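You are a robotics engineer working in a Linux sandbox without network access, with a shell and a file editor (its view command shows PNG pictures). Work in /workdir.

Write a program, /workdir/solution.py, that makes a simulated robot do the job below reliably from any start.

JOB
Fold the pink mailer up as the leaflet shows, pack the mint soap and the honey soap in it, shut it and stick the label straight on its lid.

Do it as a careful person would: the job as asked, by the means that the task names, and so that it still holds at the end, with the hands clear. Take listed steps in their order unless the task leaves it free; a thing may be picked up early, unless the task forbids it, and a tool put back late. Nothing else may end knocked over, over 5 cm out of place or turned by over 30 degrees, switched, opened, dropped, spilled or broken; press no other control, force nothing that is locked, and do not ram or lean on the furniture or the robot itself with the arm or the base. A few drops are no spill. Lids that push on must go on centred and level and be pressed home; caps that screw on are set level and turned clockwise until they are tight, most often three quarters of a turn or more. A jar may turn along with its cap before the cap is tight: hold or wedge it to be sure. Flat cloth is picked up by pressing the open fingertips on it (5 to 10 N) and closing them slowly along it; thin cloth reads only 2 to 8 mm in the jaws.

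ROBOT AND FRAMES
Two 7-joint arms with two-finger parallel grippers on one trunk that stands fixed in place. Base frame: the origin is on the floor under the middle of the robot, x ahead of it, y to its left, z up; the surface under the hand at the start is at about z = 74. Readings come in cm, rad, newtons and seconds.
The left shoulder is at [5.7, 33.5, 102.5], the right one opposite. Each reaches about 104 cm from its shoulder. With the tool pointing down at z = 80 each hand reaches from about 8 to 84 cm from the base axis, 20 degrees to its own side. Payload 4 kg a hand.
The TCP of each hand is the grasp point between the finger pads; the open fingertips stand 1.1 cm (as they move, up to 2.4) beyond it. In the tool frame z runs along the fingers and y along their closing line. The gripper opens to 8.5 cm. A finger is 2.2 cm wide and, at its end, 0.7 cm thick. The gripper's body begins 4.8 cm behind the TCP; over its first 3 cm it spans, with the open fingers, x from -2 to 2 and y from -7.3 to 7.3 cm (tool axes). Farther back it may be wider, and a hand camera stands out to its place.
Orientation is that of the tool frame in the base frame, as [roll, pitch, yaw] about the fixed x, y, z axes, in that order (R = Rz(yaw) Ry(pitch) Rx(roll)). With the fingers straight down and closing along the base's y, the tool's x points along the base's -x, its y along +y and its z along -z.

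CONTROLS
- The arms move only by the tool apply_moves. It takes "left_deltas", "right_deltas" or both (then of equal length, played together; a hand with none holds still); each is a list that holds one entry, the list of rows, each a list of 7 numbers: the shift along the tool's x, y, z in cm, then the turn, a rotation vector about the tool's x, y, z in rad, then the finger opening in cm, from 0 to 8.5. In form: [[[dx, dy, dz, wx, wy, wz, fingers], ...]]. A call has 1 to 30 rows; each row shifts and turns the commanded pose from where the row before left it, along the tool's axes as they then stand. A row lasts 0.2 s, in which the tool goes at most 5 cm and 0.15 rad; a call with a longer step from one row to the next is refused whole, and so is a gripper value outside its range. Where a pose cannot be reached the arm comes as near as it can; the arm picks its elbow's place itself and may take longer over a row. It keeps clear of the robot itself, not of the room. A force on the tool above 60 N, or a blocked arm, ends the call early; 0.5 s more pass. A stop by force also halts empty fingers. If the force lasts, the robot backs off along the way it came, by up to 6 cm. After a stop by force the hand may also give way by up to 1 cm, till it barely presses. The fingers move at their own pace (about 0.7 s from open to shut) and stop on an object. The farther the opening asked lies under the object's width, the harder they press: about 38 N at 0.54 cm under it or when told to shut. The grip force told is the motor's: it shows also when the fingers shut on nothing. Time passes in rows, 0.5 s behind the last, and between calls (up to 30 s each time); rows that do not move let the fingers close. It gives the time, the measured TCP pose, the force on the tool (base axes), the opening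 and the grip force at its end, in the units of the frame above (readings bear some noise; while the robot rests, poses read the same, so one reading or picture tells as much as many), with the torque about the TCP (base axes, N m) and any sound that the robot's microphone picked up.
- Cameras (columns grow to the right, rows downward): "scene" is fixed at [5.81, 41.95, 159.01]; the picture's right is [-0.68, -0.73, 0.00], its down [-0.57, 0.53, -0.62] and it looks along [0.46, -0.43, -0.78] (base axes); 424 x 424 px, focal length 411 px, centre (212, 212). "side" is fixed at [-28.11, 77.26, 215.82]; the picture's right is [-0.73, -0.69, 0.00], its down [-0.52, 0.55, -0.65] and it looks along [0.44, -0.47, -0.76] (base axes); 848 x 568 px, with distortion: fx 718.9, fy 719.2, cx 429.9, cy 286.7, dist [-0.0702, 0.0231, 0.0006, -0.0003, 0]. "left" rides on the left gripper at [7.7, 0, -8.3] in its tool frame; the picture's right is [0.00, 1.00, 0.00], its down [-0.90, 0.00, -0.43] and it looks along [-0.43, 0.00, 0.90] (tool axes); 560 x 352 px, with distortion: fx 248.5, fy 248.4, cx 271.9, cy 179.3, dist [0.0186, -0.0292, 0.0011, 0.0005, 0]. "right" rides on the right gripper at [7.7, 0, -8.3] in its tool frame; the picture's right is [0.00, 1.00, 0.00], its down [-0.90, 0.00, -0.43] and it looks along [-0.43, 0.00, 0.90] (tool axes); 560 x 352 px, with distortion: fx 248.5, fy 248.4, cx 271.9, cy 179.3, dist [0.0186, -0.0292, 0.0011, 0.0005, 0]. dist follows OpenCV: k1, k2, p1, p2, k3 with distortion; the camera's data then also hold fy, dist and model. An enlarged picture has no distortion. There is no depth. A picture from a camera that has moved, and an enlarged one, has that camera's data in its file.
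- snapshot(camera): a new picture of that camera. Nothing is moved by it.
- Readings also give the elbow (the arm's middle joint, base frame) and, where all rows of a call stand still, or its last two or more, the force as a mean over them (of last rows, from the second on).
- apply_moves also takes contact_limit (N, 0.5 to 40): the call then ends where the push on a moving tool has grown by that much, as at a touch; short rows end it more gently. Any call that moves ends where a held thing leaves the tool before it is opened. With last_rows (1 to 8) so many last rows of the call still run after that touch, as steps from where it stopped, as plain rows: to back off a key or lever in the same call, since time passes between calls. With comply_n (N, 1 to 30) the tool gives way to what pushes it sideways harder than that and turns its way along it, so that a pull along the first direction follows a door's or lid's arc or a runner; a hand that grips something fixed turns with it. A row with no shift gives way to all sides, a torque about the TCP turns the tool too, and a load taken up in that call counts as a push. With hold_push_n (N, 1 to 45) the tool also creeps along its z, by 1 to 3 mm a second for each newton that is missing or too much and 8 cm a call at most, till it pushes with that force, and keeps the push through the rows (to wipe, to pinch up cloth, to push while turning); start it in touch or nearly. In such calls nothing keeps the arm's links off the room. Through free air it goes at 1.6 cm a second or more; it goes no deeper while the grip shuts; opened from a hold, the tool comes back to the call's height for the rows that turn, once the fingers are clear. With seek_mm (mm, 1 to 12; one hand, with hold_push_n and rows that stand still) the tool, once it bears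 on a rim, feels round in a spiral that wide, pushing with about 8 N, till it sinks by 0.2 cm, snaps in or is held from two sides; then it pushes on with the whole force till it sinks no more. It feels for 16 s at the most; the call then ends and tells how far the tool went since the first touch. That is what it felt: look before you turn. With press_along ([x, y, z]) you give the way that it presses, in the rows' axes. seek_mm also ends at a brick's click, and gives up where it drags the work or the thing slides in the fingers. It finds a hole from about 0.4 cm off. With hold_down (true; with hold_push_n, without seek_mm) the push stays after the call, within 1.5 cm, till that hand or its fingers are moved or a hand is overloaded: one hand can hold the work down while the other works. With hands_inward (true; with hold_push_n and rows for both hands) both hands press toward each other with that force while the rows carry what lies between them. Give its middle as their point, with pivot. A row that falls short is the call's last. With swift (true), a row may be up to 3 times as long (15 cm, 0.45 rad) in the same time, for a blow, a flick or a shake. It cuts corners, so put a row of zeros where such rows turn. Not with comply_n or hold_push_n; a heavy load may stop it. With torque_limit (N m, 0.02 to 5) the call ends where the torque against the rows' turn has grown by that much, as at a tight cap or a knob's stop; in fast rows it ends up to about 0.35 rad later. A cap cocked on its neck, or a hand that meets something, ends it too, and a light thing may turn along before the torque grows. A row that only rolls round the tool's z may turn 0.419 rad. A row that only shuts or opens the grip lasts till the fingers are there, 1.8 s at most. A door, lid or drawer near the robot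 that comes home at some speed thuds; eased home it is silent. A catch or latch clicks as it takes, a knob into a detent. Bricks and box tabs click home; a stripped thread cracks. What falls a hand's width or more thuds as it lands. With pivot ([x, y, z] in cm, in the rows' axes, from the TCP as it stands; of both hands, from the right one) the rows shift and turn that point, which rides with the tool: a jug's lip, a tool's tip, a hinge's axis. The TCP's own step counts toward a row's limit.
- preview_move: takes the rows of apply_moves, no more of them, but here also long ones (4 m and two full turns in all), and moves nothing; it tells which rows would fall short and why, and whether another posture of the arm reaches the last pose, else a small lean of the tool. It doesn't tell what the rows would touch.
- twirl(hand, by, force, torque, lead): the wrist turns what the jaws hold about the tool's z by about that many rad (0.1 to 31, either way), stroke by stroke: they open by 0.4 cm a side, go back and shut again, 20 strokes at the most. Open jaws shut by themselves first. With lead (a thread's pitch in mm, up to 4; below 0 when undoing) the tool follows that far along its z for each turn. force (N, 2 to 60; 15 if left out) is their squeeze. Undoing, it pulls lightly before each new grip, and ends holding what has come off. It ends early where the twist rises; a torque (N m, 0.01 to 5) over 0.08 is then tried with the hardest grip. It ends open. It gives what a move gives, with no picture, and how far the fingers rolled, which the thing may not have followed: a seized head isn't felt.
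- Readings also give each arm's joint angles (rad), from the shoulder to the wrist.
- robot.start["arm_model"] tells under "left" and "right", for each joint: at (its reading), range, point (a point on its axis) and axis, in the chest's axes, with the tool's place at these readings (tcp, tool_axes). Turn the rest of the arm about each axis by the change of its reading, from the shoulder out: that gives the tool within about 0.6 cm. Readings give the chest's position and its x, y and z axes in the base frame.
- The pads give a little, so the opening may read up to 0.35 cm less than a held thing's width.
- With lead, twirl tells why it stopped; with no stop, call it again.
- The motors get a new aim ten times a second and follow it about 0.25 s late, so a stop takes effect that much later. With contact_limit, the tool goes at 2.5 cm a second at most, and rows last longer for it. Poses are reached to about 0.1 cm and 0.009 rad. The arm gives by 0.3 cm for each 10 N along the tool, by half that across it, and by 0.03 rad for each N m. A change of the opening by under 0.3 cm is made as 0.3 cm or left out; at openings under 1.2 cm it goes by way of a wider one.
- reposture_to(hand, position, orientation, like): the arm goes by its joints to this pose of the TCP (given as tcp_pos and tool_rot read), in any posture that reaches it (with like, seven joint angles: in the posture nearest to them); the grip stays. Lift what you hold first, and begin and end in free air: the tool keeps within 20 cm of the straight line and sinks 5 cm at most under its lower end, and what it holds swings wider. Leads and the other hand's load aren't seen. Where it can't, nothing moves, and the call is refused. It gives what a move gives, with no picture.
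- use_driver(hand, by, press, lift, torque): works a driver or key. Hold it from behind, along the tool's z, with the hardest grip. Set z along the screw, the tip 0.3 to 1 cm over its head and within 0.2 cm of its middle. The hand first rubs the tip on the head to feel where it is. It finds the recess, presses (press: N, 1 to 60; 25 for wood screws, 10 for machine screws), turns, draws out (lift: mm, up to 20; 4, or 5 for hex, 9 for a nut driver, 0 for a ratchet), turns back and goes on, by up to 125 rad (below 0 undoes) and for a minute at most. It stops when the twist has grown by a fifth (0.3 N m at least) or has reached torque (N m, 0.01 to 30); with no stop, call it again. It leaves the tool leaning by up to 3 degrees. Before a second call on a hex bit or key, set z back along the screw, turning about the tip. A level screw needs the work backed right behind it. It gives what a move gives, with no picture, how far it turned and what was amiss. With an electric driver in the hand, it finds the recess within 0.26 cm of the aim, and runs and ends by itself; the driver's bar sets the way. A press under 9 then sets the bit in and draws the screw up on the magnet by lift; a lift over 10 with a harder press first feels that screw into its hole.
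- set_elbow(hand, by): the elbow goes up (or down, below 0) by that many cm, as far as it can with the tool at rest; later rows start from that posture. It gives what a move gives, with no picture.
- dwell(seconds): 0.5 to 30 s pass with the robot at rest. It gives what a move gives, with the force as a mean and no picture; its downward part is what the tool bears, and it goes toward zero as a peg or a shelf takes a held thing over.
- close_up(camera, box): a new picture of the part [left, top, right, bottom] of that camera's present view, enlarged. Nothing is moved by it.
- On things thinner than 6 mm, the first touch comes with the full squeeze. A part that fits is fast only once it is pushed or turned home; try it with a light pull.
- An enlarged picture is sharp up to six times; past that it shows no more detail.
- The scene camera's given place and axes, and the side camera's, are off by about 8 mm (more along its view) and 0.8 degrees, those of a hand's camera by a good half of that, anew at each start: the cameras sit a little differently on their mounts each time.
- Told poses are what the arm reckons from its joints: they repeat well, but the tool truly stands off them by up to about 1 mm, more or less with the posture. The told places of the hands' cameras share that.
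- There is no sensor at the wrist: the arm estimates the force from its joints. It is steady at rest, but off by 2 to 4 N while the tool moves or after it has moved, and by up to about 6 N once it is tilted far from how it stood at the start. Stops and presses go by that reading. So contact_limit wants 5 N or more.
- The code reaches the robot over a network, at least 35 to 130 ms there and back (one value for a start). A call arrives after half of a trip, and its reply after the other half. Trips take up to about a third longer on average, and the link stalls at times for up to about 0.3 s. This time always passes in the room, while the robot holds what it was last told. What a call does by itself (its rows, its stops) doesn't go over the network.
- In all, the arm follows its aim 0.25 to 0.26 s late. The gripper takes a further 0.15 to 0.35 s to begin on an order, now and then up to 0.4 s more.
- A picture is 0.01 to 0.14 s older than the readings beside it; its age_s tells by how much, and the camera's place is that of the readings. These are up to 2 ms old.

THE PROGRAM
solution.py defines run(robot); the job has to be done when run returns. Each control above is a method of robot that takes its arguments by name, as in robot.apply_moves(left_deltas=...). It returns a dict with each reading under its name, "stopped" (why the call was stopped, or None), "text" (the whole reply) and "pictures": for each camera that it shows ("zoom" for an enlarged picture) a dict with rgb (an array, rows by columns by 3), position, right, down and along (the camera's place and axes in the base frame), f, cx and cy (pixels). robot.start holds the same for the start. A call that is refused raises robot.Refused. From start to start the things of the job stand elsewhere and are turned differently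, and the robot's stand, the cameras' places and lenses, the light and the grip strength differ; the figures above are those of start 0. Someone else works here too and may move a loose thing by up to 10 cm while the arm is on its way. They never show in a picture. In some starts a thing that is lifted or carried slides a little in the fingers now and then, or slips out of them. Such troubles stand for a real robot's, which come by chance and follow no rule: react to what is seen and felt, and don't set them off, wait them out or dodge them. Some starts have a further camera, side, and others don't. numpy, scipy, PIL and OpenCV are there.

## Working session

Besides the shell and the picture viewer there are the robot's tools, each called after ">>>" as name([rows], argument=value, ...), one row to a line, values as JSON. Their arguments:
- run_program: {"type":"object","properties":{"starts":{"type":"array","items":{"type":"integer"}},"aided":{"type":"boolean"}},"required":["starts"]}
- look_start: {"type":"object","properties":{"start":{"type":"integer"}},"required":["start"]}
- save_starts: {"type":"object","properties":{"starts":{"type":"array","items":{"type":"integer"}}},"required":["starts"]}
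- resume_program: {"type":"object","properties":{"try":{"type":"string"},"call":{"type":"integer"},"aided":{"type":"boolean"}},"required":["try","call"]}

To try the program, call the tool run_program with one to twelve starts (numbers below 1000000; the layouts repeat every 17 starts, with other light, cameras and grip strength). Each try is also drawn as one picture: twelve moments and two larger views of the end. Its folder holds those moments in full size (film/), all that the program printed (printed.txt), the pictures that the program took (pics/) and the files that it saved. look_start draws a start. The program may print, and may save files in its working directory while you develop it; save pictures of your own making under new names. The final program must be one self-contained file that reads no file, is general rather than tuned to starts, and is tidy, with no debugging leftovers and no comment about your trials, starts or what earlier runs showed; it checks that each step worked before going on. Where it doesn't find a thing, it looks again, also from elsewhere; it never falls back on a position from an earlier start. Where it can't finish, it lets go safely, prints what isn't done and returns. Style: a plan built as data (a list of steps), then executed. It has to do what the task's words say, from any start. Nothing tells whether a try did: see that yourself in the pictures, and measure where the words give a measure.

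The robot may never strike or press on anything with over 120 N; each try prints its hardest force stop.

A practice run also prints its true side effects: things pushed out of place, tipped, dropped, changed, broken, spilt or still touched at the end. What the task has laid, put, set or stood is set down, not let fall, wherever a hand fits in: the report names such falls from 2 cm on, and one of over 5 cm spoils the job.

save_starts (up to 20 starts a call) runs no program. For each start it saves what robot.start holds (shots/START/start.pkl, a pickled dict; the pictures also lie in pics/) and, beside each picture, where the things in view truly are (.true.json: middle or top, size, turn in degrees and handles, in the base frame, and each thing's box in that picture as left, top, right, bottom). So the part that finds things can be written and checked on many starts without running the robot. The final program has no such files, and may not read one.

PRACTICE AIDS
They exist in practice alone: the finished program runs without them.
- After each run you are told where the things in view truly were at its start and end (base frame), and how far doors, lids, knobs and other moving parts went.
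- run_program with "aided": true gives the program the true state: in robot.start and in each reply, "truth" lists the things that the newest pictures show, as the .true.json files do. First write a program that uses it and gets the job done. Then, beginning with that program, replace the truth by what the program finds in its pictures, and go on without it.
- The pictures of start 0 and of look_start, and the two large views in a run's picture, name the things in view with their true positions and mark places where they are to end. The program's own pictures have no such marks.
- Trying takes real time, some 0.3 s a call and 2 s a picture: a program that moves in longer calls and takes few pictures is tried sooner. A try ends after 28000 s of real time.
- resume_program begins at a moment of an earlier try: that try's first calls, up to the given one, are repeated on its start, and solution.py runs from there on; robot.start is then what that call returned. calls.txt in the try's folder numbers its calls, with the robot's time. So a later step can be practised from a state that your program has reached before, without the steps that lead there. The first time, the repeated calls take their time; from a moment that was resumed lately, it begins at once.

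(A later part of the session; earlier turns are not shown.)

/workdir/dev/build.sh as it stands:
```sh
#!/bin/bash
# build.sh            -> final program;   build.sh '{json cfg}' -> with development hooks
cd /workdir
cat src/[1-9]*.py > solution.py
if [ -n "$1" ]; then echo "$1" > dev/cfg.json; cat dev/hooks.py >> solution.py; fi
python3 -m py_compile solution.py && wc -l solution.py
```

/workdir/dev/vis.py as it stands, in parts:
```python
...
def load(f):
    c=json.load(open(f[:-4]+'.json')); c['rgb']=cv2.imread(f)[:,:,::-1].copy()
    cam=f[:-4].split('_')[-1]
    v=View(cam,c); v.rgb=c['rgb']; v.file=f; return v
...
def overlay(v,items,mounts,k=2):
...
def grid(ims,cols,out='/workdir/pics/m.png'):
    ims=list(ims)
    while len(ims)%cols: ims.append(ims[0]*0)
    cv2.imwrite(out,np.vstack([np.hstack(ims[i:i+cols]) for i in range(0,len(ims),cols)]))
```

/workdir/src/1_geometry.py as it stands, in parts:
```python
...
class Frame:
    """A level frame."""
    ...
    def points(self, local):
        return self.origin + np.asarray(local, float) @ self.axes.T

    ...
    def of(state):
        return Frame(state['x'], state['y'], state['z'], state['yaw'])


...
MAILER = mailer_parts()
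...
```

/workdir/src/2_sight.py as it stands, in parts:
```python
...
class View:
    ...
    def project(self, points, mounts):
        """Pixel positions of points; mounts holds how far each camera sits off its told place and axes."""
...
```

>>> run_program(starts=[2,15], aided=true)

```text
start 2: the program ran to its end; ended at 104 s after 47 calls; force stops 0; side effects: none; picture: runs/048_start2/film.png
truly, at the start (base frame, cm): pink mailer middle [32.6, 4.7, 74.1], turned -57.0 degrees; mint soap middle [35.2, 35.6, 75.0], turned -26.0 degrees; pink mailer inside top [32.9, 4.9, 74.2], turned -57.0 degrees; honey soap middle [50.1, 22.9, 75.2], turned 15.0 degrees; label middle [40.1, -30.9, 81.5], turned -98.0 degrees; pink mailer right wall top middle [40.8, -7.8, 74.1], turned to -0.0 degrees (shut 90.0, open 0.0); pink mailer right inner wall middle [42.4, -10.3, 74.1], turned to -0.0 degrees (shut 90.0, open 0.0); pink mailer right back ear middle [44.9, -0.4, 74.1], turned to -0.0 degrees (shut 90.0, open 0.0); pink mailer right outer wall middle [39.1, -5.3, 74.1], turned to -0.0 degrees (shut 90.0, open 0.0); pink mailer right lid wing middle [51.1, 4.5, 74.1], turned to -0.0 degrees (shut 90.0, open 0.0); pink mailer right front ear middle [32.3, -8.6, 74.1], turned to -0.0 degrees (shut 90.0, open 0.0); pink mailer back wall middle [39.1, 8.9, 74.1], turned to 0.0 degrees (shut 90.0, open 0.0); pink mailer lid middle [45.4, 13.1, 74.1], turned to 0.0 degrees (shut 90.0, open 0.0); mailer leaflet middle [72.1, 5.0, 87.3], turned -87.0 degrees; pink mailer front wall middle [26.2, 0.5, 74.1], turned to -0.0 degrees (shut 90.0, open 0.0); label stand middle [43.6, -31.3, 77.7], turned -98.0 degrees
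truly, at the end (base frame, cm): pink mailer middle [35.6, 5.0, 74.1], turned -88.0 degrees; mint soap middle [35.2, 35.6, 75.0], turned -26.0 degrees; pink mailer inside top [36.0, 5.0, 74.2], turned -88.0 degrees; honey soap middle [50.0, 33.6, 75.0], turned 0.0 degrees; label middle [40.1, -30.9, 81.5], turned -98.0 degrees; label stand middle [43.6, -31.3, 77.7], turned -98.0 degrees; pink mailer right inner wall middle [36.2, -12.9, 74.1], turned to 0.0 degrees (shut 90.0, open 0.0); pink mailer left inner wall middle [35.1, 22.9, 74.1], turned to -0.0 degrees (shut 90.0, open 0.0); pink mailer left back ear middle [42.8, 16.2, 74.1], turned to -0.0 degrees (shut 90.0, open 0.0); pink mailer right wall top middle [36.1, -9.9, 74.1], turned to 0.2 degrees (shut 90.0, open 0.0); pink mailer left wall top middle [35.2, 19.9, 74.1], turned to -0.0 degrees (shut 90.0, open 0.0); pink mailer right back ear middle [43.5, -5.7, 74.1], turned to 0.1 degrees (shut 90.0, open 0.0); pink mailer left lid wing middle [50.7, 15.8, 74.1], turned to 0.0 degrees (shut 90.0, open 0.0); pink mailer left outer wall middle [35.2, 16.9, 74.1], turned to 0.0 degrees (shut 90.0, open 0.0); pink mailer right outer wall middle [36.0, -6.9, 74.1], turned to -0.0 degrees (shut 90.0, open 0.0); pink mailer right lid wing middle [51.3, -4.8, 74.1], turned to 0.0 degrees (shut 90.0, open 0.0)
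truly, parts that move: pink mailer right wall top turns from 90 (shut) to 0 (open) degrees: -0 at the start, -0 to 0.2 on the way, 0.2 at the end; pink mailer right inner wall turns from 90 (shut) to 0 (open) degrees: -0 at the start, -0 to -0 on the way, 0 at the end; pink mailer right back ear turns from 90 (shut) to 0 (open) degrees: -0 at the start, -0 to 0.1 on the way, 0.1 at the end; pink mailer right outer wall turns from 90 (shut) to 0 (open) degrees: -0 at the start, -0 to -0 on the way, -0 at the end; pink mailer right lid wing turns from 90 (shut) to 0 (open) degrees: -0 at the start, -0 to -0 on the way, 0 at the end; pink mailer right front ear turns from 90 (shut) to 0 (open) degrees: -0 at the start, -0 to -0 on the way, 0 at the end; pink mailer back wall turns from 90 (shut) to 0 (open) degrees: 0 at the start, 0 to 0 on the way, -0 at the end; pink mailer lid turns from 90 (shut) to 0 (open) degrees: 0 at the start, 0 to 0 on the way, 0 at the end
STEP 0 call 0 t0 find the mailer, the soaps and the label
  edges 20.0 62.0 places 35.5 48 4.7
STEP 1 call 11 t28 move the mint soap out of the way
STEP 2 call 11 t28 move the honey soap out of the way
STEP 3 call 26 t62 lay the blank straight
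  look@30 (32.5 4.6 33.1) ag 0.97 err -0.07 -0.10 0.1 
  look@47 (35.6 4.9 1.7) ag 0.98 err -0.02 -0.12 -0.3 
DONE call 47 t104

start 15: the program ran to its end; ended at 243 s after 113 calls; force stops 0; side effects: none; picture: runs/048_start15/film.png
truly, at the start (base frame, cm): pink mailer middle [51.6, 0.8, 74.1], turned 80.0 degrees; mint soap middle [42.3, 26.6, 75.0], turned 62.0 degrees; pink mailer inside top [51.3, 0.9, 74.2], turned 80.0 degrees; honey soap middle [32.5, 27.8, 75.0], turned 88.0 degrees; label middle [36.2, -31.2, 81.5], turned -100.0 degrees; pink mailer left outer wall middle [49.6, -10.9, 74.1], turned to -0.0 degrees (shut 90.0, open 0.0); pink mailer left wall top middle [49.0, -13.9, 74.1], turned to -0.0 degrees (shut 90.0, open 0.0); pink mailer left front ear middle [57.1, -11.3, 74.1], turned to -0.0 degrees (shut 90.0, open 0.0); pink mailer left inner wall middle [48.5, -16.8, 74.1], turned to -0.0 degrees (shut 90.0, open 0.0); pink mailer right inner wall middle [54.8, 18.4, 74.1], turned to -0.0 degrees (shut 90.0, open 0.0); pink mailer left back ear middle [42.3, -8.7, 74.1], turned to 0.0 degrees (shut 90.0, open 0.0); pink mailer right wall top middle [54.3, 15.5, 74.1], turned to -0.0 degrees (shut 90.0, open 0.0); pink mailer right back ear middle [46.2, 12.9, 74.1], turned to 0.0 degrees (shut 90.0, open 0.0); pink mailer front wall middle [59.2, -0.5, 74.1], turned to 0.0 degrees (shut 90.0, open 0.0); pink mailer right lid wing middle [38.3, 13.7, 74.1], turned to 0.0 degrees (shut 90.0, open 0.0); pink mailer right outer wall middle [53.7, 12.5, 74.1], turned to -0.0 degrees (shut 90.0, open 0.0)
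truly, at the end (base frame, cm): pink mailer middle [42.0, 4.3, 74.1], turned -89.0 degrees; mint soap middle [44.1, 33.4, 75.0], turned 0.0 degrees; pink mailer inside top [42.4, 4.3, 74.2], turned -89.0 degrees; honey soap middle [43.9, 43.4, 75.0], turned -180.0 degrees; label middle [36.2, -31.2, 81.5], turned -100.0 degrees; pink mailer right inner wall middle [42.4, -13.6, 74.1], turned to 0.0 degrees (shut 90.0, open 0.0); label stand middle [39.7, -31.8, 77.7], turned -100.0 degrees; pink mailer left inner wall middle [41.6, 22.2, 74.1], turned to 0.0 degrees (shut 90.0, open 0.0); pink mailer right wall top middle [42.3, -10.6, 74.1], turned to 0.0 degrees (shut 90.0, open 0.0); pink mailer left wall top middle [41.6, 19.2, 74.1], turned to 0.1 degrees (shut 90.0, open 0.0); pink mailer right outer wall middle [42.2, -7.6, 74.1], turned to 0.0 degrees (shut 90.0, open 0.0); pink mailer left outer wall middle [41.7, 16.2, 74.1], turned to -0.0 degrees (shut 90.0, open 0.0); pink mailer left back ear middle [49.3, 15.4, 74.1], turned to -0.0 degrees (shut 90.0, open 0.0); pink mailer right back ear middle [49.8, -6.5, 74.1], turned to 0.2 degrees (shut 90.0, open 0.0); pink mailer right front ear middle [34.7, -6.8, 74.1], turned to 0.1 degrees (shut 90.0, open 0.0); pink mailer left front ear middle [34.2, 15.1, 74.1], turned to 0.1 degrees (shut 90.0, open 0.0)
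truly, parts that move: pink mailer left outer wall turns from 90 (shut) to 0 (open) degrees: -0 at the start, -0 to -0 on the way, -0 at the end; pink mailer left wall top turns from 90 (shut) to 0 (open) degrees: -0 at the start, -0 to 0.1 on the way, 0.1 at the end; pink mailer left front ear turns from 90 (shut) to 0 (open) degrees: -0 at the start, -0 to 0.1 on the way, 0.1 at the end; pink mailer left inner wall turns from 90 (shut) to 0 (open) degrees: -0 at the start, -0 to -0 on the way, 0 at the end; pink mailer right inner wall turns from 90 (shut) to 0 (open) degrees: -0 at the start, -0 to -0 on the way, 0 at the end; pink mailer left back ear turns from 90 (shut) to 0 (open) degrees: 0 at the start, 0 to 0.1 on the way, -0 at the end; pink mailer right wall top turns from 90 (shut) to 0 (open) degrees: -0 at the start, -0 to -0 on the way, 0 at the end; pink mailer right back ear turns from 90 (shut) to 0 (open) degrees: 0 at the start, 0 to 0.2 on the way, 0.2 at the end
STEP 0 call 0 t0 find the mailer, the soaps and the label
  edges 25.0 68.5 places 42.0 48 4.2
STEP 1 call 11 t13 move the mint soap out of the way
STEP 2 call 26 t65 move the honey soap out of the way
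STEP 3 call 41 t98 lay the blank straight
  look@45 (51.7 0.8 170.0) ag 0.99 err 0.12 -0.03 -0.0 
  look@62 (47.5 -2.9 116.7) ag 0.98 err 0.01 -0.07 -0.3 
  look@79 (46.9 -1.4 66.6) ag 0.98 err 0.06 -0.08 -0.4 
  look@96 (42.3 3.4 17.5) ag 0.98 err 0.03 -0.05 0.5 
  look@113 (42.0 4.3 1.4) ag 0.98 err 0.02 -0.02 0.4 
DONE call 113 t242
```

```bash
cd /workdir
dev/build.sh '{}'
```

```text
1342 solution.py
```

>>> run_program(starts=[1,2], aided=true)

```text
start 1: the program ran to its end; ended at 294 s after 160 calls; force stops 0; side effects: none; picture: runs/049_start1/film.png
truly, at the start (base frame, cm): pink mailer middle [44.2, 3.5, 74.1], turned -73.0 degrees; mint soap middle [58.9, 30.0, 75.0], turned 132.0 degrees; pink mailer inside top [44.6, 3.6, 74.2], turned -73.0 degrees; honey soap middle [47.2, 33.5, 75.0], turned 43.0 degrees; label middle [59.0, -26.0, 81.5], turned -76.0 degrees; pink mailer right wall top middle [48.6, -10.8, 74.1], turned to -0.0 degrees (shut 90.0, open 0.0); pink mailer right inner wall middle [49.5, -13.6, 74.1], turned to -0.0 degrees (shut 90.0, open 0.0); pink mailer right back ear middle [54.6, -4.7, 74.1], turned to 0.0 degrees (shut 90.0, open 0.0); pink mailer right outer wall middle [47.7, -7.9, 74.1], turned to -0.0 degrees (shut 90.0, open 0.0); pink mailer right lid wing middle [62.0, -1.8, 74.1], turned to 0.0 degrees (shut 90.0, open 0.0); pink mailer right front ear middle [40.3, -9.2, 74.1], turned to -0.0 degrees (shut 90.0, open 0.0); label stand middle [62.3, -25.1, 77.7], turned -76.0 degrees; pink mailer left lid wing middle [55.8, 17.9, 74.1], turned to 0.0 degrees (shut 90.0, open 0.0); pink mailer left back ear middle [48.1, 16.2, 74.1], turned to 0.0 degrees (shut 90.0, open 0.0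); pink mailer left inner wall middle [38.9, 20.6, 74.1], turned to -0.0 degrees (shut 90.0, open 0.0); pink mailer back wall middle [51.6, 5.8, 74.1], turned to -0.0 degrees (shut 90.0, open 0.0)
truly, at the end (base frame, cm): pink mailer middle [43.0, 10.7, 75.2], turned -87.0 degrees; mint soap middle [58.9, 37.0, 75.0], turned -180.0 degrees; pink mailer inside top [43.4, 10.7, 75.2], turned -87.0 degrees; honey soap middle [47.9, 40.1, 75.0], turned 0.0 degrees; label middle [59.0, -26.0, 81.5], turned -76.0 degrees; pink mailer right front ear middle [38.9, -0.5, 78.8], turned to -0.9 degrees (shut 90.0, open 0.0); pink mailer right inner wall middle [43.8, -7.2, 75.2], turned to -0.0 degrees (shut 90.0, open 0.0); pink mailer left inner wall middle [42.1, 28.6, 75.2], turned to -0.0 degrees (shut 90.0, open 0.0); pink mailer left front ear middle [37.9, 21.4, 78.8], turned to -0.9 degrees (shut 90.0, open 0.0); pink mailer right wall top middle [43.7, -4.2, 75.2], turned to 0.0 degrees (shut 90.0, open 0.0); pink mailer left wall top middle [42.3, 25.6, 75.2], turned to 0.0 degrees (shut 90.0, open 0.0); pink mailer right outer wall middle [43.5, -1.2, 75.2], turned to 0.2 degrees (shut 90.0, open 0.0); pink mailer left outer wall middle [42.4, 22.6, 75.2], turned to 0.2 degrees (shut 90.0, open 0.0); pink mailer left back ear middle [49.8, 22.0, 74.1], turned to 0.2 degrees (shut 90.0, open 0.0); pink mailer right back ear middle [50.9, 0.1, 74.1], turned to 0.3 degrees (shut 90.0, open 0.0); label stand middle [62.3, -25.1, 77.7], turned -76.0 degrees
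truly, parts that move: pink mailer right wall top turns from 90 (shut) to 0 (open) degrees: -0 at the start, -0 to -0 on the way, 0 at the end; pink mailer right inner wall turns from 90 (shut) to 0 (open) degrees: -0 at the start, -0 to -0 on the way, -0 at the end; pink mailer right back ear turns from 90 (shut) to 0 (open) degrees: 0 at the start, 0 to 0.3 on the way, 0.3 at the end; pink mailer right outer wall turns from 90 (shut) to 0 (open) degrees: -0 at the start, -0 to 0.5 on the way, 0.2 at the end; pink mailer right lid wing turns from 90 (shut) to 0 (open) degrees: 0 at the start, 0 to 0.1 on the way, 0.1 at the end; pink mailer right front ear turns from 90 (shut) to 0 (open) degrees: -0 at the start, -4.4 to -0 on the way, -0.9 at the end; pink mailer left lid wing turns from 90 (shut) to 0 (open) degrees: 0 at the start, 0 to 0.1 on the way, 0.1 at the end; pink mailer left back ear turns from 90 (shut) to 0 (open) degrees: 0 at the start, 0 to 0.2 on the way, 0.2 at the end
STEP 0 call 0 t0 find the mailer, the soaps and the label
  edges 30.0 70.0 places 42.5 48 10.9
STEP 1 call 11 t14 move the mint soap out of the way
STEP 2 call 27 t69 move the honey soap out of the way
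STEP 3 call 42 t91 lay the blank straight
  look@46 (44.2 3.5 17.3) ag 0.98 err -0.02 0.00 0.3 
  look@63 (42.8 10.8 2.9) ag 0.99 err -0.03 -0.02 -0.1 
STEP 4 call 63 t134 raise the front wall
  look@92 (42.9 10.7 3.0) ag 0.92 err -0.07 -0.04 0.0 F95/? B-0/?
STEP 5 call 92 t194 raise the back wall
raise the back wall: the mailer has moved
  look@109 (42.9 10.7 3.0) ag 0.93 err -0.09 -0.03 -0.0 F95/? B-0/?
raise the back wall: the mailer has moved
  look@126 (42.9 10.6 3.0) ag 0.93 err -0.05 -0.05 -0.0 F95/? B-0/?
raise the back wall: the mailer has moved
  look@143 (42.9 10.7 3.0) ag 0.93 err -0.08 -0.03 -0.0 F95/? B-0/?
raise the back wall: the mailer has moved
  look@160 (42.9 10.7 3.0) ag 0.93 err -0.07 -0.03 -0.0 F95/? B-0/?
FAILED raise the back wall

start 2: the program ran to its end; ended at 742 s after 373 calls; force stops 0; side effects: none; picture: runs/049_start2/film.png
truly, at the start (base frame, cm): pink mailer middle [32.6, 4.7, 74.1], turned -57.0 degrees; mint soap middle [35.2, 35.6, 75.0], turned -26.0 degrees; pink mailer inside top [32.9, 4.9, 74.2], turned -57.0 degrees; honey soap middle [50.1, 22.9, 75.2], turned 15.0 degrees; label middle [40.1, -30.9, 81.5], turned -98.0 degrees; pink mailer right wall top middle [40.8, -7.8, 74.1], turned to -0.0 degrees (shut 90.0, open 0.0); pink mailer right inner wall middle [42.4, -10.3, 74.1], turned to -0.0 degrees (shut 90.0, open 0.0); pink mailer right back ear middle [44.9, -0.4, 74.1], turned to -0.0 degrees (shut 90.0, open 0.0); pink mailer right outer wall middle [39.1, -5.3, 74.1], turned to -0.0 degrees (shut 90.0, open 0.0); pink mailer right lid wing middle [51.1, 4.5, 74.1], turned to -0.0 degrees (shut 90.0, open 0.0); pink mailer right front ear middle [32.3, -8.6, 74.1], turned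 to -0.0 degrees (shut 90.0, open 0.0); pink mailer back wall middle [39.1, 8.9, 74.1], turned to 0.0 degrees (shut 90.0, open 0.0); pink mailer lid middle [45.4, 13.1, 74.1], turned to 0.0 degrees (shut 90.0, open 0.0); mailer leaflet middle [72.1, 5.0, 87.3], turned -87.0 degrees; pink mailer front wall middle [26.2, 0.5, 74.1], turned to -0.0 degrees (shut 90.0, open 0.0); label stand middle [43.6, -31.3, 77.7], turned -98.0 degrees
truly, at the end (base frame, cm): pink mailer middle [47.8, 4.6, 74.1], turned -88.0 degrees; mint soap middle [48.2, 9.0, 75.2], turned 179.0 degrees; pink mailer inside top [48.2, 4.6, 74.2], turned -88.0 degrees; honey soap middle [48.2, 2.3, 75.2], turned 2.0 degrees; label middle [40.1, -30.9, 81.5], turned -98.0 degrees; pink mailer left wall top middle [47.5, 13.4, 79.7], turned to 89.3 degrees (shut 90.0, open 0.0); pink mailer right wall top middle [48.1, -4.3, 79.7], turned to 87.7 degrees (shut 90.0, open 0.0); label stand middle [43.6, -31.3, 77.7], turned -98.0 degrees; pink mailer left outer wall middle [47.5, 13.7, 76.9], turned to 89.5 degrees (shut 90.0, open 0.0); pink mailer left lid wing middle [47.5, 12.8, 77.4], turned to 88.9 degrees (shut 90.0, open 0.0); pink mailer left back ear middle [50.3, 13.5, 76.7], turned to 89.4 degrees (shut 90.0, open 0.0); pink mailer right outer wall middle [48.1, -4.5, 76.9], turned to 89.5 degrees (shut 90.0, open 0.0); pink mailer right lid wing middle [48.0, -3.7, 77.4], turned to 89.0 degrees (shut 90.0, open 0.0); pink mailer left inner wall middle [47.5, 13.1, 77.0], turned to 90.0 degrees (shut 90.0, open 0.0); pink mailer right inner wall middle [48.1, -4.0, 77.0], turned to 91.6 degrees (shut 90.0, open 0.0); pink mailer right back ear middle [50.8, -4.2, 76.7], turned to 89.4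 degrees (shut 90.0, open 0.0)
truly, parts that move: pink mailer right wall top turns from 90 (shut) to 0 (open) degrees: -0 at the start, -0 to 101.7 on the way, 87.7 at the end; pink mailer right inner wall turns from 90 (shut) to 0 (open) degrees: -0 at the start, -0 to 107.7 on the way, 91.6 at the end; pink mailer right back ear turns from 90 (shut) to 0 (open) degrees: -0 at the start, -24.1 to 156.9 on the way, 89.4 at the end; pink mailer right outer wall turns from 90 (shut) to 0 (open) degrees: -0 at the start, -0 to 90.5 on the way, 89.5 at the end; pink mailer right lid wing turns from 90 (shut) to 0 (open) degrees: -0 at the start, -0 to 165.4 on the way, 89 at the end; pink mailer right front ear turns from 90 (shut) to 0 (open) degrees: -0 at the start, -6.1 to 160.7 on the way, 89.4 at the end; pink mailer back wall turns from 90 (shut) to 0 (open) degrees: 0 at the start, 0 to 150.6 on the way, 91.2 at the end; pink mailer lid turns from 90 (shut) to 0 (open) degrees: 0 at the start, -2.5 to 91.3 on the way, 91.2 at the end
.08 -0.2 F84/? B80/? lfe79/? lbe92/92 rbe0/-10
STEP 7 call 133 t288 fold the right ears in
  look@142 (48.0 4.8 -0.1) ag 0.83 err 0.01 -0.07 -0.1 F90/89 B80/79 lfe79/88 lbe92/92
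  look@162 (48.0 4.8 0.0) ag 0.93 err -0.04 -0.13 0.0 F85/? B83/? lfe79/88 lbe92/92 rfe80/? rbe92/89
STEP 8 call 162 t346 roll the left wall over
  look@171 (48.1 4.7 0.0) ag 0.91 err 0.05 -0.12 0.0 F90/89 B83/81 lfe79/88 lbe92/92 rfe80/91 rbe92/89
    183 t388 latch_wall:1049 l[1 3 0]g1.32 r[0 2 1]g0.20 B89 F89 lbe89 lfe89 li97 lo90 lt82 rbe89 rfe91 ro8 box[-0.2  0.1] -0/0 stopped in row 3 (left hand): the held thing left the tool; the commanded pose is now the measured one
  look@198 (47.9 4.6 -0.1) ag 0.91 err 0.04 -0.32 -0.1 F89/? B90/? lfe79/? lbe92/89 lo87/90 lt90/89 li90/90 rfe80/? rbe92/89
STEP 9 call 198 t418 roll the right wall over
  look@207 (47.9 4.6 -0.2) ag 0.85 err 0.02 -0.31 -0.2 F90/89 B90/89 lfe79/89 lbe92/89 lo87/90 lt90/89 li90/90 rfe80/91 rbe92/89
  look@231 (48.1 4.7 0.2) ag 0.97 err 0.09 -0.24 0.2 F88/? B91/? lfe79/? lbe92/89 lo87/90 lt90/89 li90/90 rfe80/? rbe92/89 ro90/90 rt90/88 ri90/?
STEP 10 call 231 t489 pack the mint soap
  look@251 (48.1 4.7 0.2) ag 0.97 err 0.08 -0.21 0.2 F89/? B91/? lfe79/? lbe92/89 lo87/90 lt90/89 li90/90 rfe80/? rbe92/89 ro90/90 rt90/88 ri90/?
STEP 11 call 253 t525 pack the honey soap
  look@271 (48.1 4.7 0.3) ag 0.98 err 0.06 -0.21 0.3 F89/? B91/? lfe79/? lbe92/89 lo87/90 lt90/89 li90/90 rfe80/? rbe92/89 ro90/90 rt90/88 ri90/?
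STEP 12 call 273 t549 fold the right wing in
  look@297 (48.1 4.5 0.5) ag 0.98 err 0.03 -0.17 0.5 F90/? B91/? lfe79/? lbe92/89 lo87/90 lt90/89 li90/90 rfe80/? rbe92/89 ro90/90 rt90/88 ri90/? rw90/86
STEP 13 call 297 t589 bend the tuck flap
  look@318 (48.1 4.4 0.3) ag 0.99 err 0.03 -0.22 0.3 F90/? B90/? T54/56 lfe79/? lbe92/89 lo87/90 lt90/89 li90/90 rfe80/? rbe92/89 ro90/90 rt90/88 ri90/? rw90/86
STEP 14 call 318 t630 fold the left wing in
  look@343 (48.2 4.3 0.2) ag 0.99 err -0.05 -0.25 0.2 F90/? B89/? T54/56 lfe79/? lbe92/89 lo87/90 lt90/89 li90/90 lw81/86 rfe80/? rbe92/89 ro90/90 rt90/88 ri90/? rw90/86
STEP 15 call 343 t678 shut the lid
  look@358 (47.8 4.3 1.7) ag 0.99 err 0.03 -0.27 -0.3 F90/? B91/? L84/? T89/? lfe79/? lbe92/89 lo87/90 lt90/89 li90/90 lw81/89 rfe80/? rbe92/89 ro90/90 rt90/88 ri90/92 rw90/89
  look@373 (47.8 4.3 1.8) ag 0.98 err 0.03 -0.28 -0.2 F90/? B91/? L85/? T89/? lfe79/? lbe92/89 lo87/90 lt90/89 li90/90 lw81/89 rfe80/? rbe92/89 ro90/90 rt90/88 ri90/92 rw90/89
DONE call 373 t742
```

```bash
cd /workdir && sed -n '/STEP 4/,/STEP 7/p' runs/049_start2/log.txt | cut -c1-190; grep -E "glance|peak" runs/049_start2/log.txt | tr '\n' ' '; echo; sed -n '/STEP 4/,/STEP 5/p' runs/049_start1/log.txt | tail -8| cut -c1-150; grep glance runs/049_start1/log.txt
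```

```text
STEP 4 call 47 t104 raise the front wall
    48 t105 rise_to:634 l[ 0 -1  2]g0.00 r[-1  2 -2]g8.51  box[0.  0.2] 0/0 
    50 t110 rise_to:634 l[-1 -1  1]g0.00 r[-1  3 -2]g0.00  box[0.  0.2] 0/0 
    52 t114 raise_front:897 l[-1 -2  4]g0.00 r[ 1  1 -2]g0.00  box[0.  0.2] 0/0 
  glance@54 ag 0.93 d 0.06 0.0
    55 t116 raise_front:900 l[ 0 -1  4]g0.00 r[-1  1  0]g0.00  box[0.  0.2] 0/0 
    56 t117 press:698 l[1 0 3]g0.00 r[0 1 0]g0.00  box[0.  0.2] 0/0 
    57 t118 press:699 l[-6  7 38]g0.00 r[0 1 0]g0.00  box[0.  0.2] 0/0 
    58 t120 raise_front:902 l[-6  7 37]g0.00 r[-9  0  5]g0.00  box[0.  0.2] 0/0 
    59 t122 raise_front:904 l[-6  7 37]g0.00 r[-7  1 -1]g0.00 B5 F2 box[0.1 0.1] 0/5 
    60 t125 raise_front:904 l[-5  7 37]g0.00 r[-8  2  0]g0.00 B14 F9 box[0.2 0.1] 0/14 
    61 t128 raise_front:904 l[-5  7 37]g0.00 r[-7  2  2]g0.00 B38 F11 box[1.1 0.1] 0/38 
    62 t129 raise_front:905 l[-5  7 38]g0.00 r[-1  1 -2]g0.00 B8 box[0.1 0.1] 0/8 
    63 t130 raise_front:906 l[-5  7 38]g0.00 r[-2  0 -1]g0.00 B16 F1 box[0.2 0.1] 0/16 
    64 t132 raise_front:907 l[-1  0  0]g0.00 r[-2  0 -1]g0.00 B16 F1 box[0.3 0. ] 0/16 
    65 t133 press:698 l[1 2 7]g0.00 r[-4  0 -2]g0.00 B14 F7 box[ 0.2 -0. ] 0/13 
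    66 t134 press:699 l[-2  6 23]g0.00 r[-3  1 -2]g0.00 B12 F36 box[ 0. -0.] 0/0 
    67 t136 raise_front:911 l[-2  5 23]g0.00 r[-5  1  3]g0.00 B12 F140 lfe-3 rfe-3 box[ 0. -0.] 0/0 
    69 t149 raise_front:913 l[-2  5 23]g0.00 r[-1  1 -1]g0.00 B12 F83 lfe-1 rfe-1 box[ 0. -0.] 0/0 
    70 t150 raise_front:914 l[-1  0  3]g0.00 r[-1  1 -1]g0.00 B12 F83 lfe-1 rfe-1 box[ 0.1 -0. ] 0/12 
    71 t153 rise_to:634 l[-2  0  2]g8.51 r[ 0  1 -1]g0.00 B12 F83 lfe-1 rfe-1 box[ 0.1 -0. ] 0/12 
    73 t159 rise_to:634 l[ 0 -1  1]g8.51 r[-2  3  1]g8.47 lfe-1 rfe-1 box[ 0.1 -0. ] 0/12 
  look@76 (35.4 4.7 1.7) ag 0.86 err -0.19 -0.12 -0.3 F94/? B0/?
  peak 39
STEP 5 call 76 t163 raise the back wall
    77 t164 rise_to:634 l[-1  0  1]g8.51 r[-1  2 -1]g1.80 lfe-1 rfe-1 box[0.2 0.1] 0/12 
    79 t169 rise_to:634 l[-1  0  3]g0.00 r[ 0  2 -1]g0.00 lfe-1 rfe-1 box[0.2 0.1] 0/12 
    81 t174 raise_back:936 l[-1  2  3]g0.00 r[-1  0 -2]g0.00 B12 F83 lfe-1 rfe-1 box[0.2 0.1] 0/12 
  glance@83 ag 0.47 d 0.20 -0.1
    84 t175 press:698 l[0 3 1]g0.00 r[-1  0 -2]g0.00 B11 F83 lfe-1 rfe-1 box[0.1 0.1] 0/4 
    85 t176 press:699 l[ 0  4 22]g0.00 r[-1  0 -2]g0.00 B12 F83 lfe-1 rfe-1 box[0.1 0.1] 0/0 
    86 t178 raise_back:939 l[ 0  4 23]g0.00 r[-1 -1 -2]g0.00 B12 F83 lfe-1 rfe-1 box[0.1 0.1] 0/0 
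    87 t181 raise_back:940 l[ 0  4 22]g0.00 r[ 2 -1 -4]g0.00 B79 F83 lfe-1 L9 box[0.1 0.1] 0/0 
    88 t183 raise_back:941 l[ 0  4 22]g0.00 r[ 2 -1 -1]g0.00 B41 F83 lfe-1 L2 rfe-1 box[0.1 0.1] 0/0 
    89 t187 raise_back:942 l[-1  1  3]g0.00 r[ 1 -1 -2]g0.00 B40 lfe-1 L2 box[-0.   0.2] 0/0 
    90 t188 press:698 l[0 1 3]g0.00 r[ 1 -1 -2]g0.00 F83 lfe-1 L2 box[-0.1  0.2] 0/0 
    91 t190 press:699 l[ 0  2 42]g0.00 r[ 1 -1 -2]g0.00 F83 lfe-1 lt1 L2 box[-0.1  0.2] 0/0 
    92 t194 raise_back:947 l[ 0  2 42]g0.00 r[ 0 -1  0]g0.00 B131 F83 lfe-1 lt1 L6 box[-0.1  0.2] 0/0 
    93 t197 raise_back:948 l[ 0  3 42]g0.00 r[4 0 9]g0.00 B146 F83 lbe-8 lfe-1 lt1 L1 rbe-5 box[-0.1  0.2] 0/0 
    95 t212 raise_back:950 l[ 0  3 41]g0.00 r[-1  1 -4]g0.00 B90 F83 lbe-10 lfe-1 lt1 L2 box[-0.1  0.2] 0/0 
    96 t213 raise_back:951 l[-1  1  3]g0.00 r[-2  1 -3]g0.00 B90 F83 lbe-10 lfe-1 lt1 L2 box[-0.1  0.2] 0/0 
    97 t215 rise_to:634 l[-3  0  2]g8.51 r[-1  1 -2]g0.00 B90 F83 lbe-10 lfe-1 L2 rbe-10 rfe-1 box[-0.1  0.2] 0/0 
    99 t222 rise_to:634 l[-2  1  4]g8.51 r[-1  3 -1]g8.51 B90 F83 lbe-10 lfe-1 L2 rbe-10 rfe-1 box[-0.1  0.2] 0/0 
  look@102 (35.4 4.9 1.8) ag 0.87 err 0.08 -0.04 -0.2 F82/? B91/? lbe0/-10 rbe0/-10
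  peak 42
STEP 6 call 102 t228 fold the left ears in
    103 t229 rise_to:634 l[-2 -1  3]g8.51 r[-1  2 -1]g4.05 lbe-10 lt1 L2 rbe-10 box[-0.1  0. ] 0/0 
    105 t236 approach:685 l[-2  1  3]g8.51 r[-2  1 -2]g4.05 B90 F83 L2 rbe-10 rfe-1 box[-0.1  0. ] 0/0 
  glance@107 ag 0.87 d 0.12 -0.1
    108 t238 approach:688 l[-2  0  3]g8.51 r[-1  1  0]g4.05 B90 F83 lfe-1 L2 rbe-10 rfe-1 box[-0.1  0. ] 0/0 
    109 t239 grip:576 l[-2  0  3]g8.51 r[-1  2 -1]g1.36 B90 F83 lfe-1 L2 rbe-10 rfe-1 box[-0.1  0. ] 0/0 
    110 t241 grip:576 l[-2  0  3]g8.51 r[-1  2  0]g0.20 B88 F89 lfe-1 L1 rbe-10 rfe-1 box[-0.1  0. ] 0/0 
    111 t243 hold_front:965 l[-2  0  4]g8.51 r[-1  2 -1]g0.20 B88 F89 lfe-1 L1 rbe-10 rfe-1 box[0.  0.2] 0/0 
  look@113 (48.5 4.7 1.2) ag 0.70 err 0.48 -0.12 1.2 F90/89 B91/88 rbe0/-10
    114 t246 rise_to:634 l[-2  1  3]g0.00 r[ 0  1 -1]g0.20 B88 F89 lfe-1 L1 rbe-10 rfe-1 box[-0.5  0.1] -1/0 
    116 t252 approach:685 l[-1 -1  4]g0.00 r[0 1 0]g0.20 B88 F89 lbe-10 lt1 L1 rbe-10 rfe-1 box[-0.5  0.1] -1/0 
    117 t253 approach:688 l[-2  1  3]g0.00 r[0 1 0]g0.20 B88 F89 lbe-10 lt1 rbe-10 rfe-1 box[-0.5  0.1] -1/0 
    118 t257 fold_ears:986 l[-1  3  3]g0.00 r[-1  1 -2]g0.20 B92 F89 lbe89 lfe-1 lt1 rbe-10 rfe-1 box[-0.5  0.1] -1/0 
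    119 t259 fold_ears:987 l[-2  3  4]g0.00 r[-1  1 -1]g0.20 B80 F89 lbe162 lfe-1 lt1 L1 rfe-1 box[-0.5  0.1] -1/0 
    121 t264 fold_ears:989 l[1 3 2]g0.00 r[ 0  0 -1]g0.20 B79 F89 lbe92 lfe-1 lt1 rbe-10 rfe-1 box[-0.5  0.1] -1/0 
    122 t265 fold_ears:991 l[0 2 2]g0.00 r[ 1  1 -1]g0.20 B79 F89 lbe92 lfe-1 lt1 rbe-10 rfe-1 box[-0.5  0.1] -1/0 
    123 t268 fold_ears:992 l[2 2 1]g0.00 r[ 0  0 -2]g0.20 B79 F89 lbe92 lfe156 lt1 rbe-10 rfe-1 box[-0.6  0.1] -1/0 
    125 t273 fold_ears:994 l[ 0  2 -1]g0.00 r[ 0  1 -3]g0.20 B79 F89 lbe92 lfe88 L1 rbe-10 rfe-1 box[-0.5  0.1] -1/0 
    126 t275 grip:576 l[ 0  2 -1]g0.00 r[-1  1 -3]g2.99 B79 F84 lbe92 lfe88 L1 rbe-10 rfe-1 box[-0.5  0.1] -1/0 
    127 t276 back_off:582 l[0 2 0]g0.00 r[-2  1 -1]g2.99 F84 lbe92 lfe88 lt1 L1 rfe-1 box[-0.5  0.1] -1/0 
    128 t279 rise_to:634 l[-2  2  1]g8.51 r[-2  1 -1]g2.99 B79 F84 lfe88 L1 rbe-10 rfe-1 box[-0.5  0.1] -1/0 
    130 t283 rise_to:634 l[-3  0  2]g8.51 r[ 0  3 -3]g8.51 lbe92 lt1 rbe-10 rfe-1 box[-0.5  0.1] -1/0 
  look@133 (48.0 4.7 -0.2) ag 0.88 err 0.01 -0.08 -0.2 F84/? B80/? lfe79/? lbe92/92 rbe0/-10
  peak 5
STEP 7 call 133 t288 fold the right ears in
  peak 0   peak 0   peak 5   glance@37 ag 0.94 d 0.08 0.1   peak 18   glance@54 ag 0.93 d 0.06 0.0   peak 39   glance@83 ag 0.47 d 0.20 -0.1   peak 42   glance@107 ag 0.87 d 0.12 -0.1   peak 5   glance@138 ag 0.84 d 0.12 -0.0   peak 5   glance@167 ag 0.93 d 0.05 0.1   peak 7   glance@203 ag 0.92 d 0.06 -0.0   peak 10   glance@243 ag 0.94 d 0.12 0.2   peak 13   glance@264 ag 0.96 d 0.15 -0.1   peak 6   glance@278 ag 0.77 d 0.04 0.3   peak 6   glance@302 ag 0.92 d 0.08 0.2   peak 9   glance@323 ag 0.97 d 0.08 -0.0   peak 7   glance@348 ag 0.93 d 0.06 0.0   glance@363 ag 0.97 d 0.06 0.0   peak 7 
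    83 t167 raise_front:911 l[-1  3 21]g0.00 r[-2  0  3]g0.00 B12 F139 lfe-2 rfe-2 box[ 0.1 -0.1] 0/0 
    85 t180 raise_front:913 l[-1  3 21]g0.00 r[2 1 1]g0.00 B12 F83 lfe-1 rfe-1 box[ 0.1 -0.1] 0/0 
    86 t181 raise_front:914 l[ 0 -1 -1]g0.00 r[2 1 0]g0.00 B12 F83 lfe-1 rfe-1 box[ 0.2 -0.1] 0/12 
    87 t184 rise_to:634 l[ 2 -2  0]g8.48 r[ 3  1 -1]g0.00 B12 F83 lfe-1 rfe-1 box[ 0.2 -0.1] 0/12 
    89 t190 rise_to:634 l[ 1 -1  0]g8.48 r[ 1  0 -1]g8.51 lfe-1 rfe-1 box[ 0.2 -0.1] 0/12 
  look@92 (42.9 10.7 3.0) ag 0.92 err -0.07 -0.04 0.0 F95/? B-0/?
  peak 35
STEP 5 call 92 t194 raise the back wall
  glance@53 ag 0.82 d 0.07 -0.1
  glance@70 ag 0.78 d 0.07 0.1
  glance@99 ag 0.35 d 0.32 -0.6
  glance@116 ag 0.35 d 0.31 -0.5
  glance@133 ag 0.34 d 0.30 -0.6
  glance@150 ag 0.35 d 0.32 -0.6
```

View /workdir/runs/049_start2/film.png

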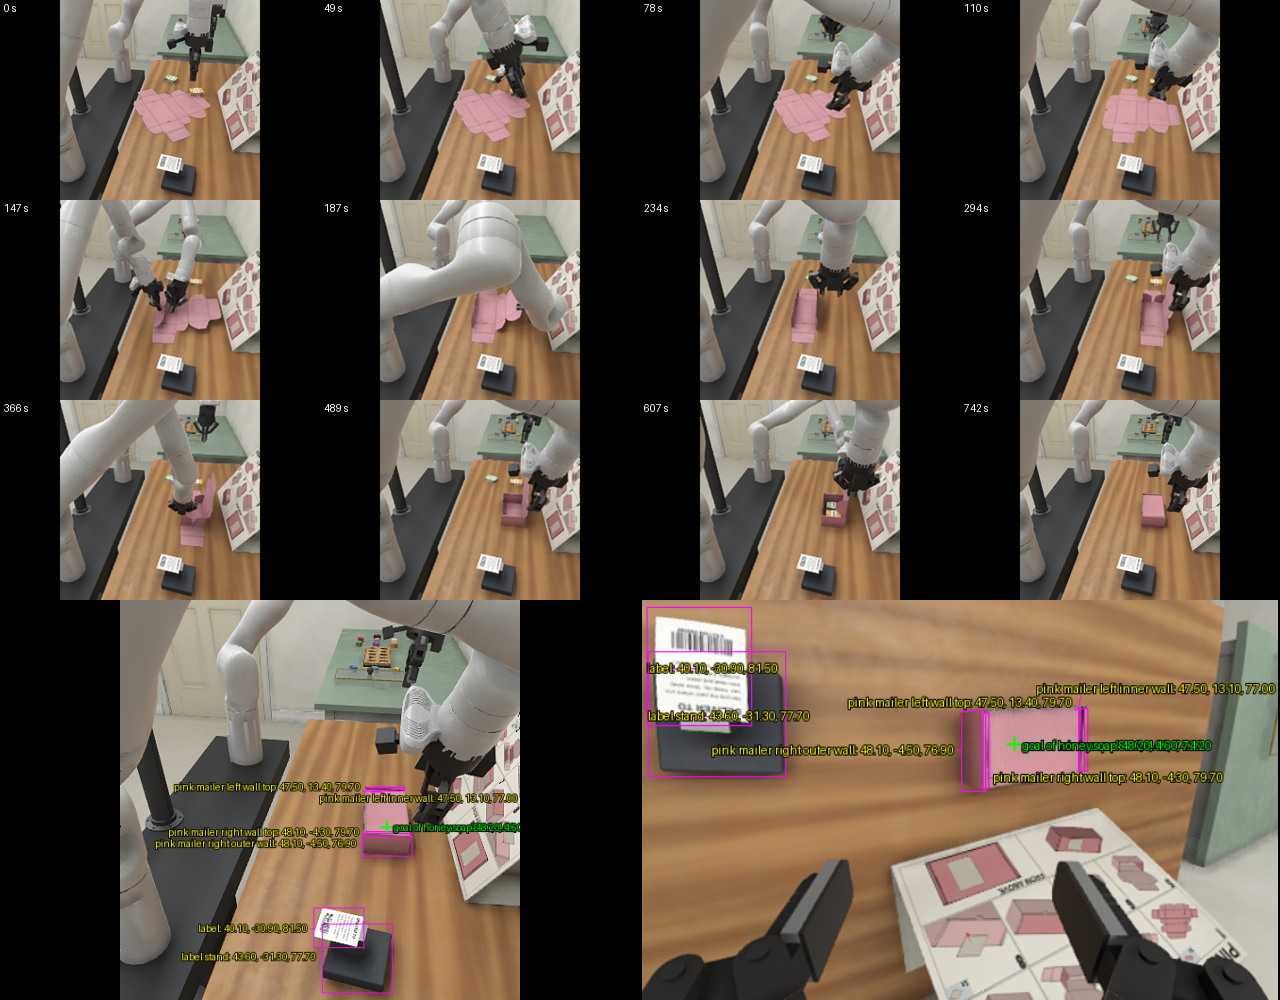

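```bash
cd /workdir && cat > dev/t6.py <<'E'
exec(open('/workdir/dev/vis.py').read())
import pickle
run=sys.argv[1]; ims=[]
for n in map(int,sys.argv[2:]):
    D=pickle.load(open(f'/workdir/runs/{run}/look_{n:03d}.pkl','rb'))
    fs=sorted(glob.glob(f'/workdir/runs/{run}/pics/*.png'),key=lambda f:int(os.path.basename(f).split('_')[0]))
    V=looks(run,n,D['n'])
    st={**D['after'],**D['truth']}
    if D['truth'].get('left wing',0)>88: st.update(lid=91,tuck=88,back=91,front=89)
    for v in V:
        k=4; im=overlay(v,[(MAILER,'pink',st)],D['mounts'],k); c=(v.project(Frame.of(st).points([0,0,6]),D['mounts'])*k).astype(int)
        im=cv2.copyMakeBorder(im,400,400,400,400,0); ims.append(im[c[1]+400-220:c[1]+400+220,c[0]+400-380:c[0]+400+380])
grid(ims,2)
E
cat >> dev/vis.py <<'E'
def looks(run,n,count=2):
    calls=[l.split() for l in open(f'/workdir/runs/{run}/calls.txt')]
    k=sum(c[-1] in('snapshot','close_up') for c in calls if int(c[0])<=n)
    fs=[f for f in sorted(glob.glob(f'/workdir/runs/{run}/pics/*.png'),key=lambda f:int(os.path.basename(f).split('_')[0])) if not os.path.basename(f).startswith('000')]
    return [load(f) for f in fs[k-count:k]]
E
ls runs/049_start2/pics | head -30 | tr '\n' ' '; python3 dev/t6.py 049_start2 231 373
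```

```text
000_left.json 000_left.png 000_right.json 000_right.png 000_scene.json 000_scene.png 000_side.json 000_side.png 005_left.json 005_left.png 006_right.json 006_right.png 009_left.json 009_left.png 010_right.json 010_right.png 012_left.json 012_left.png 013_right.json 013_right.png 016_left.json 016_left.png 019_left.json 019_left.png 032_left.json 032_left.png 036_left.json 036_left.png 037_right.json 037_right.png 
```

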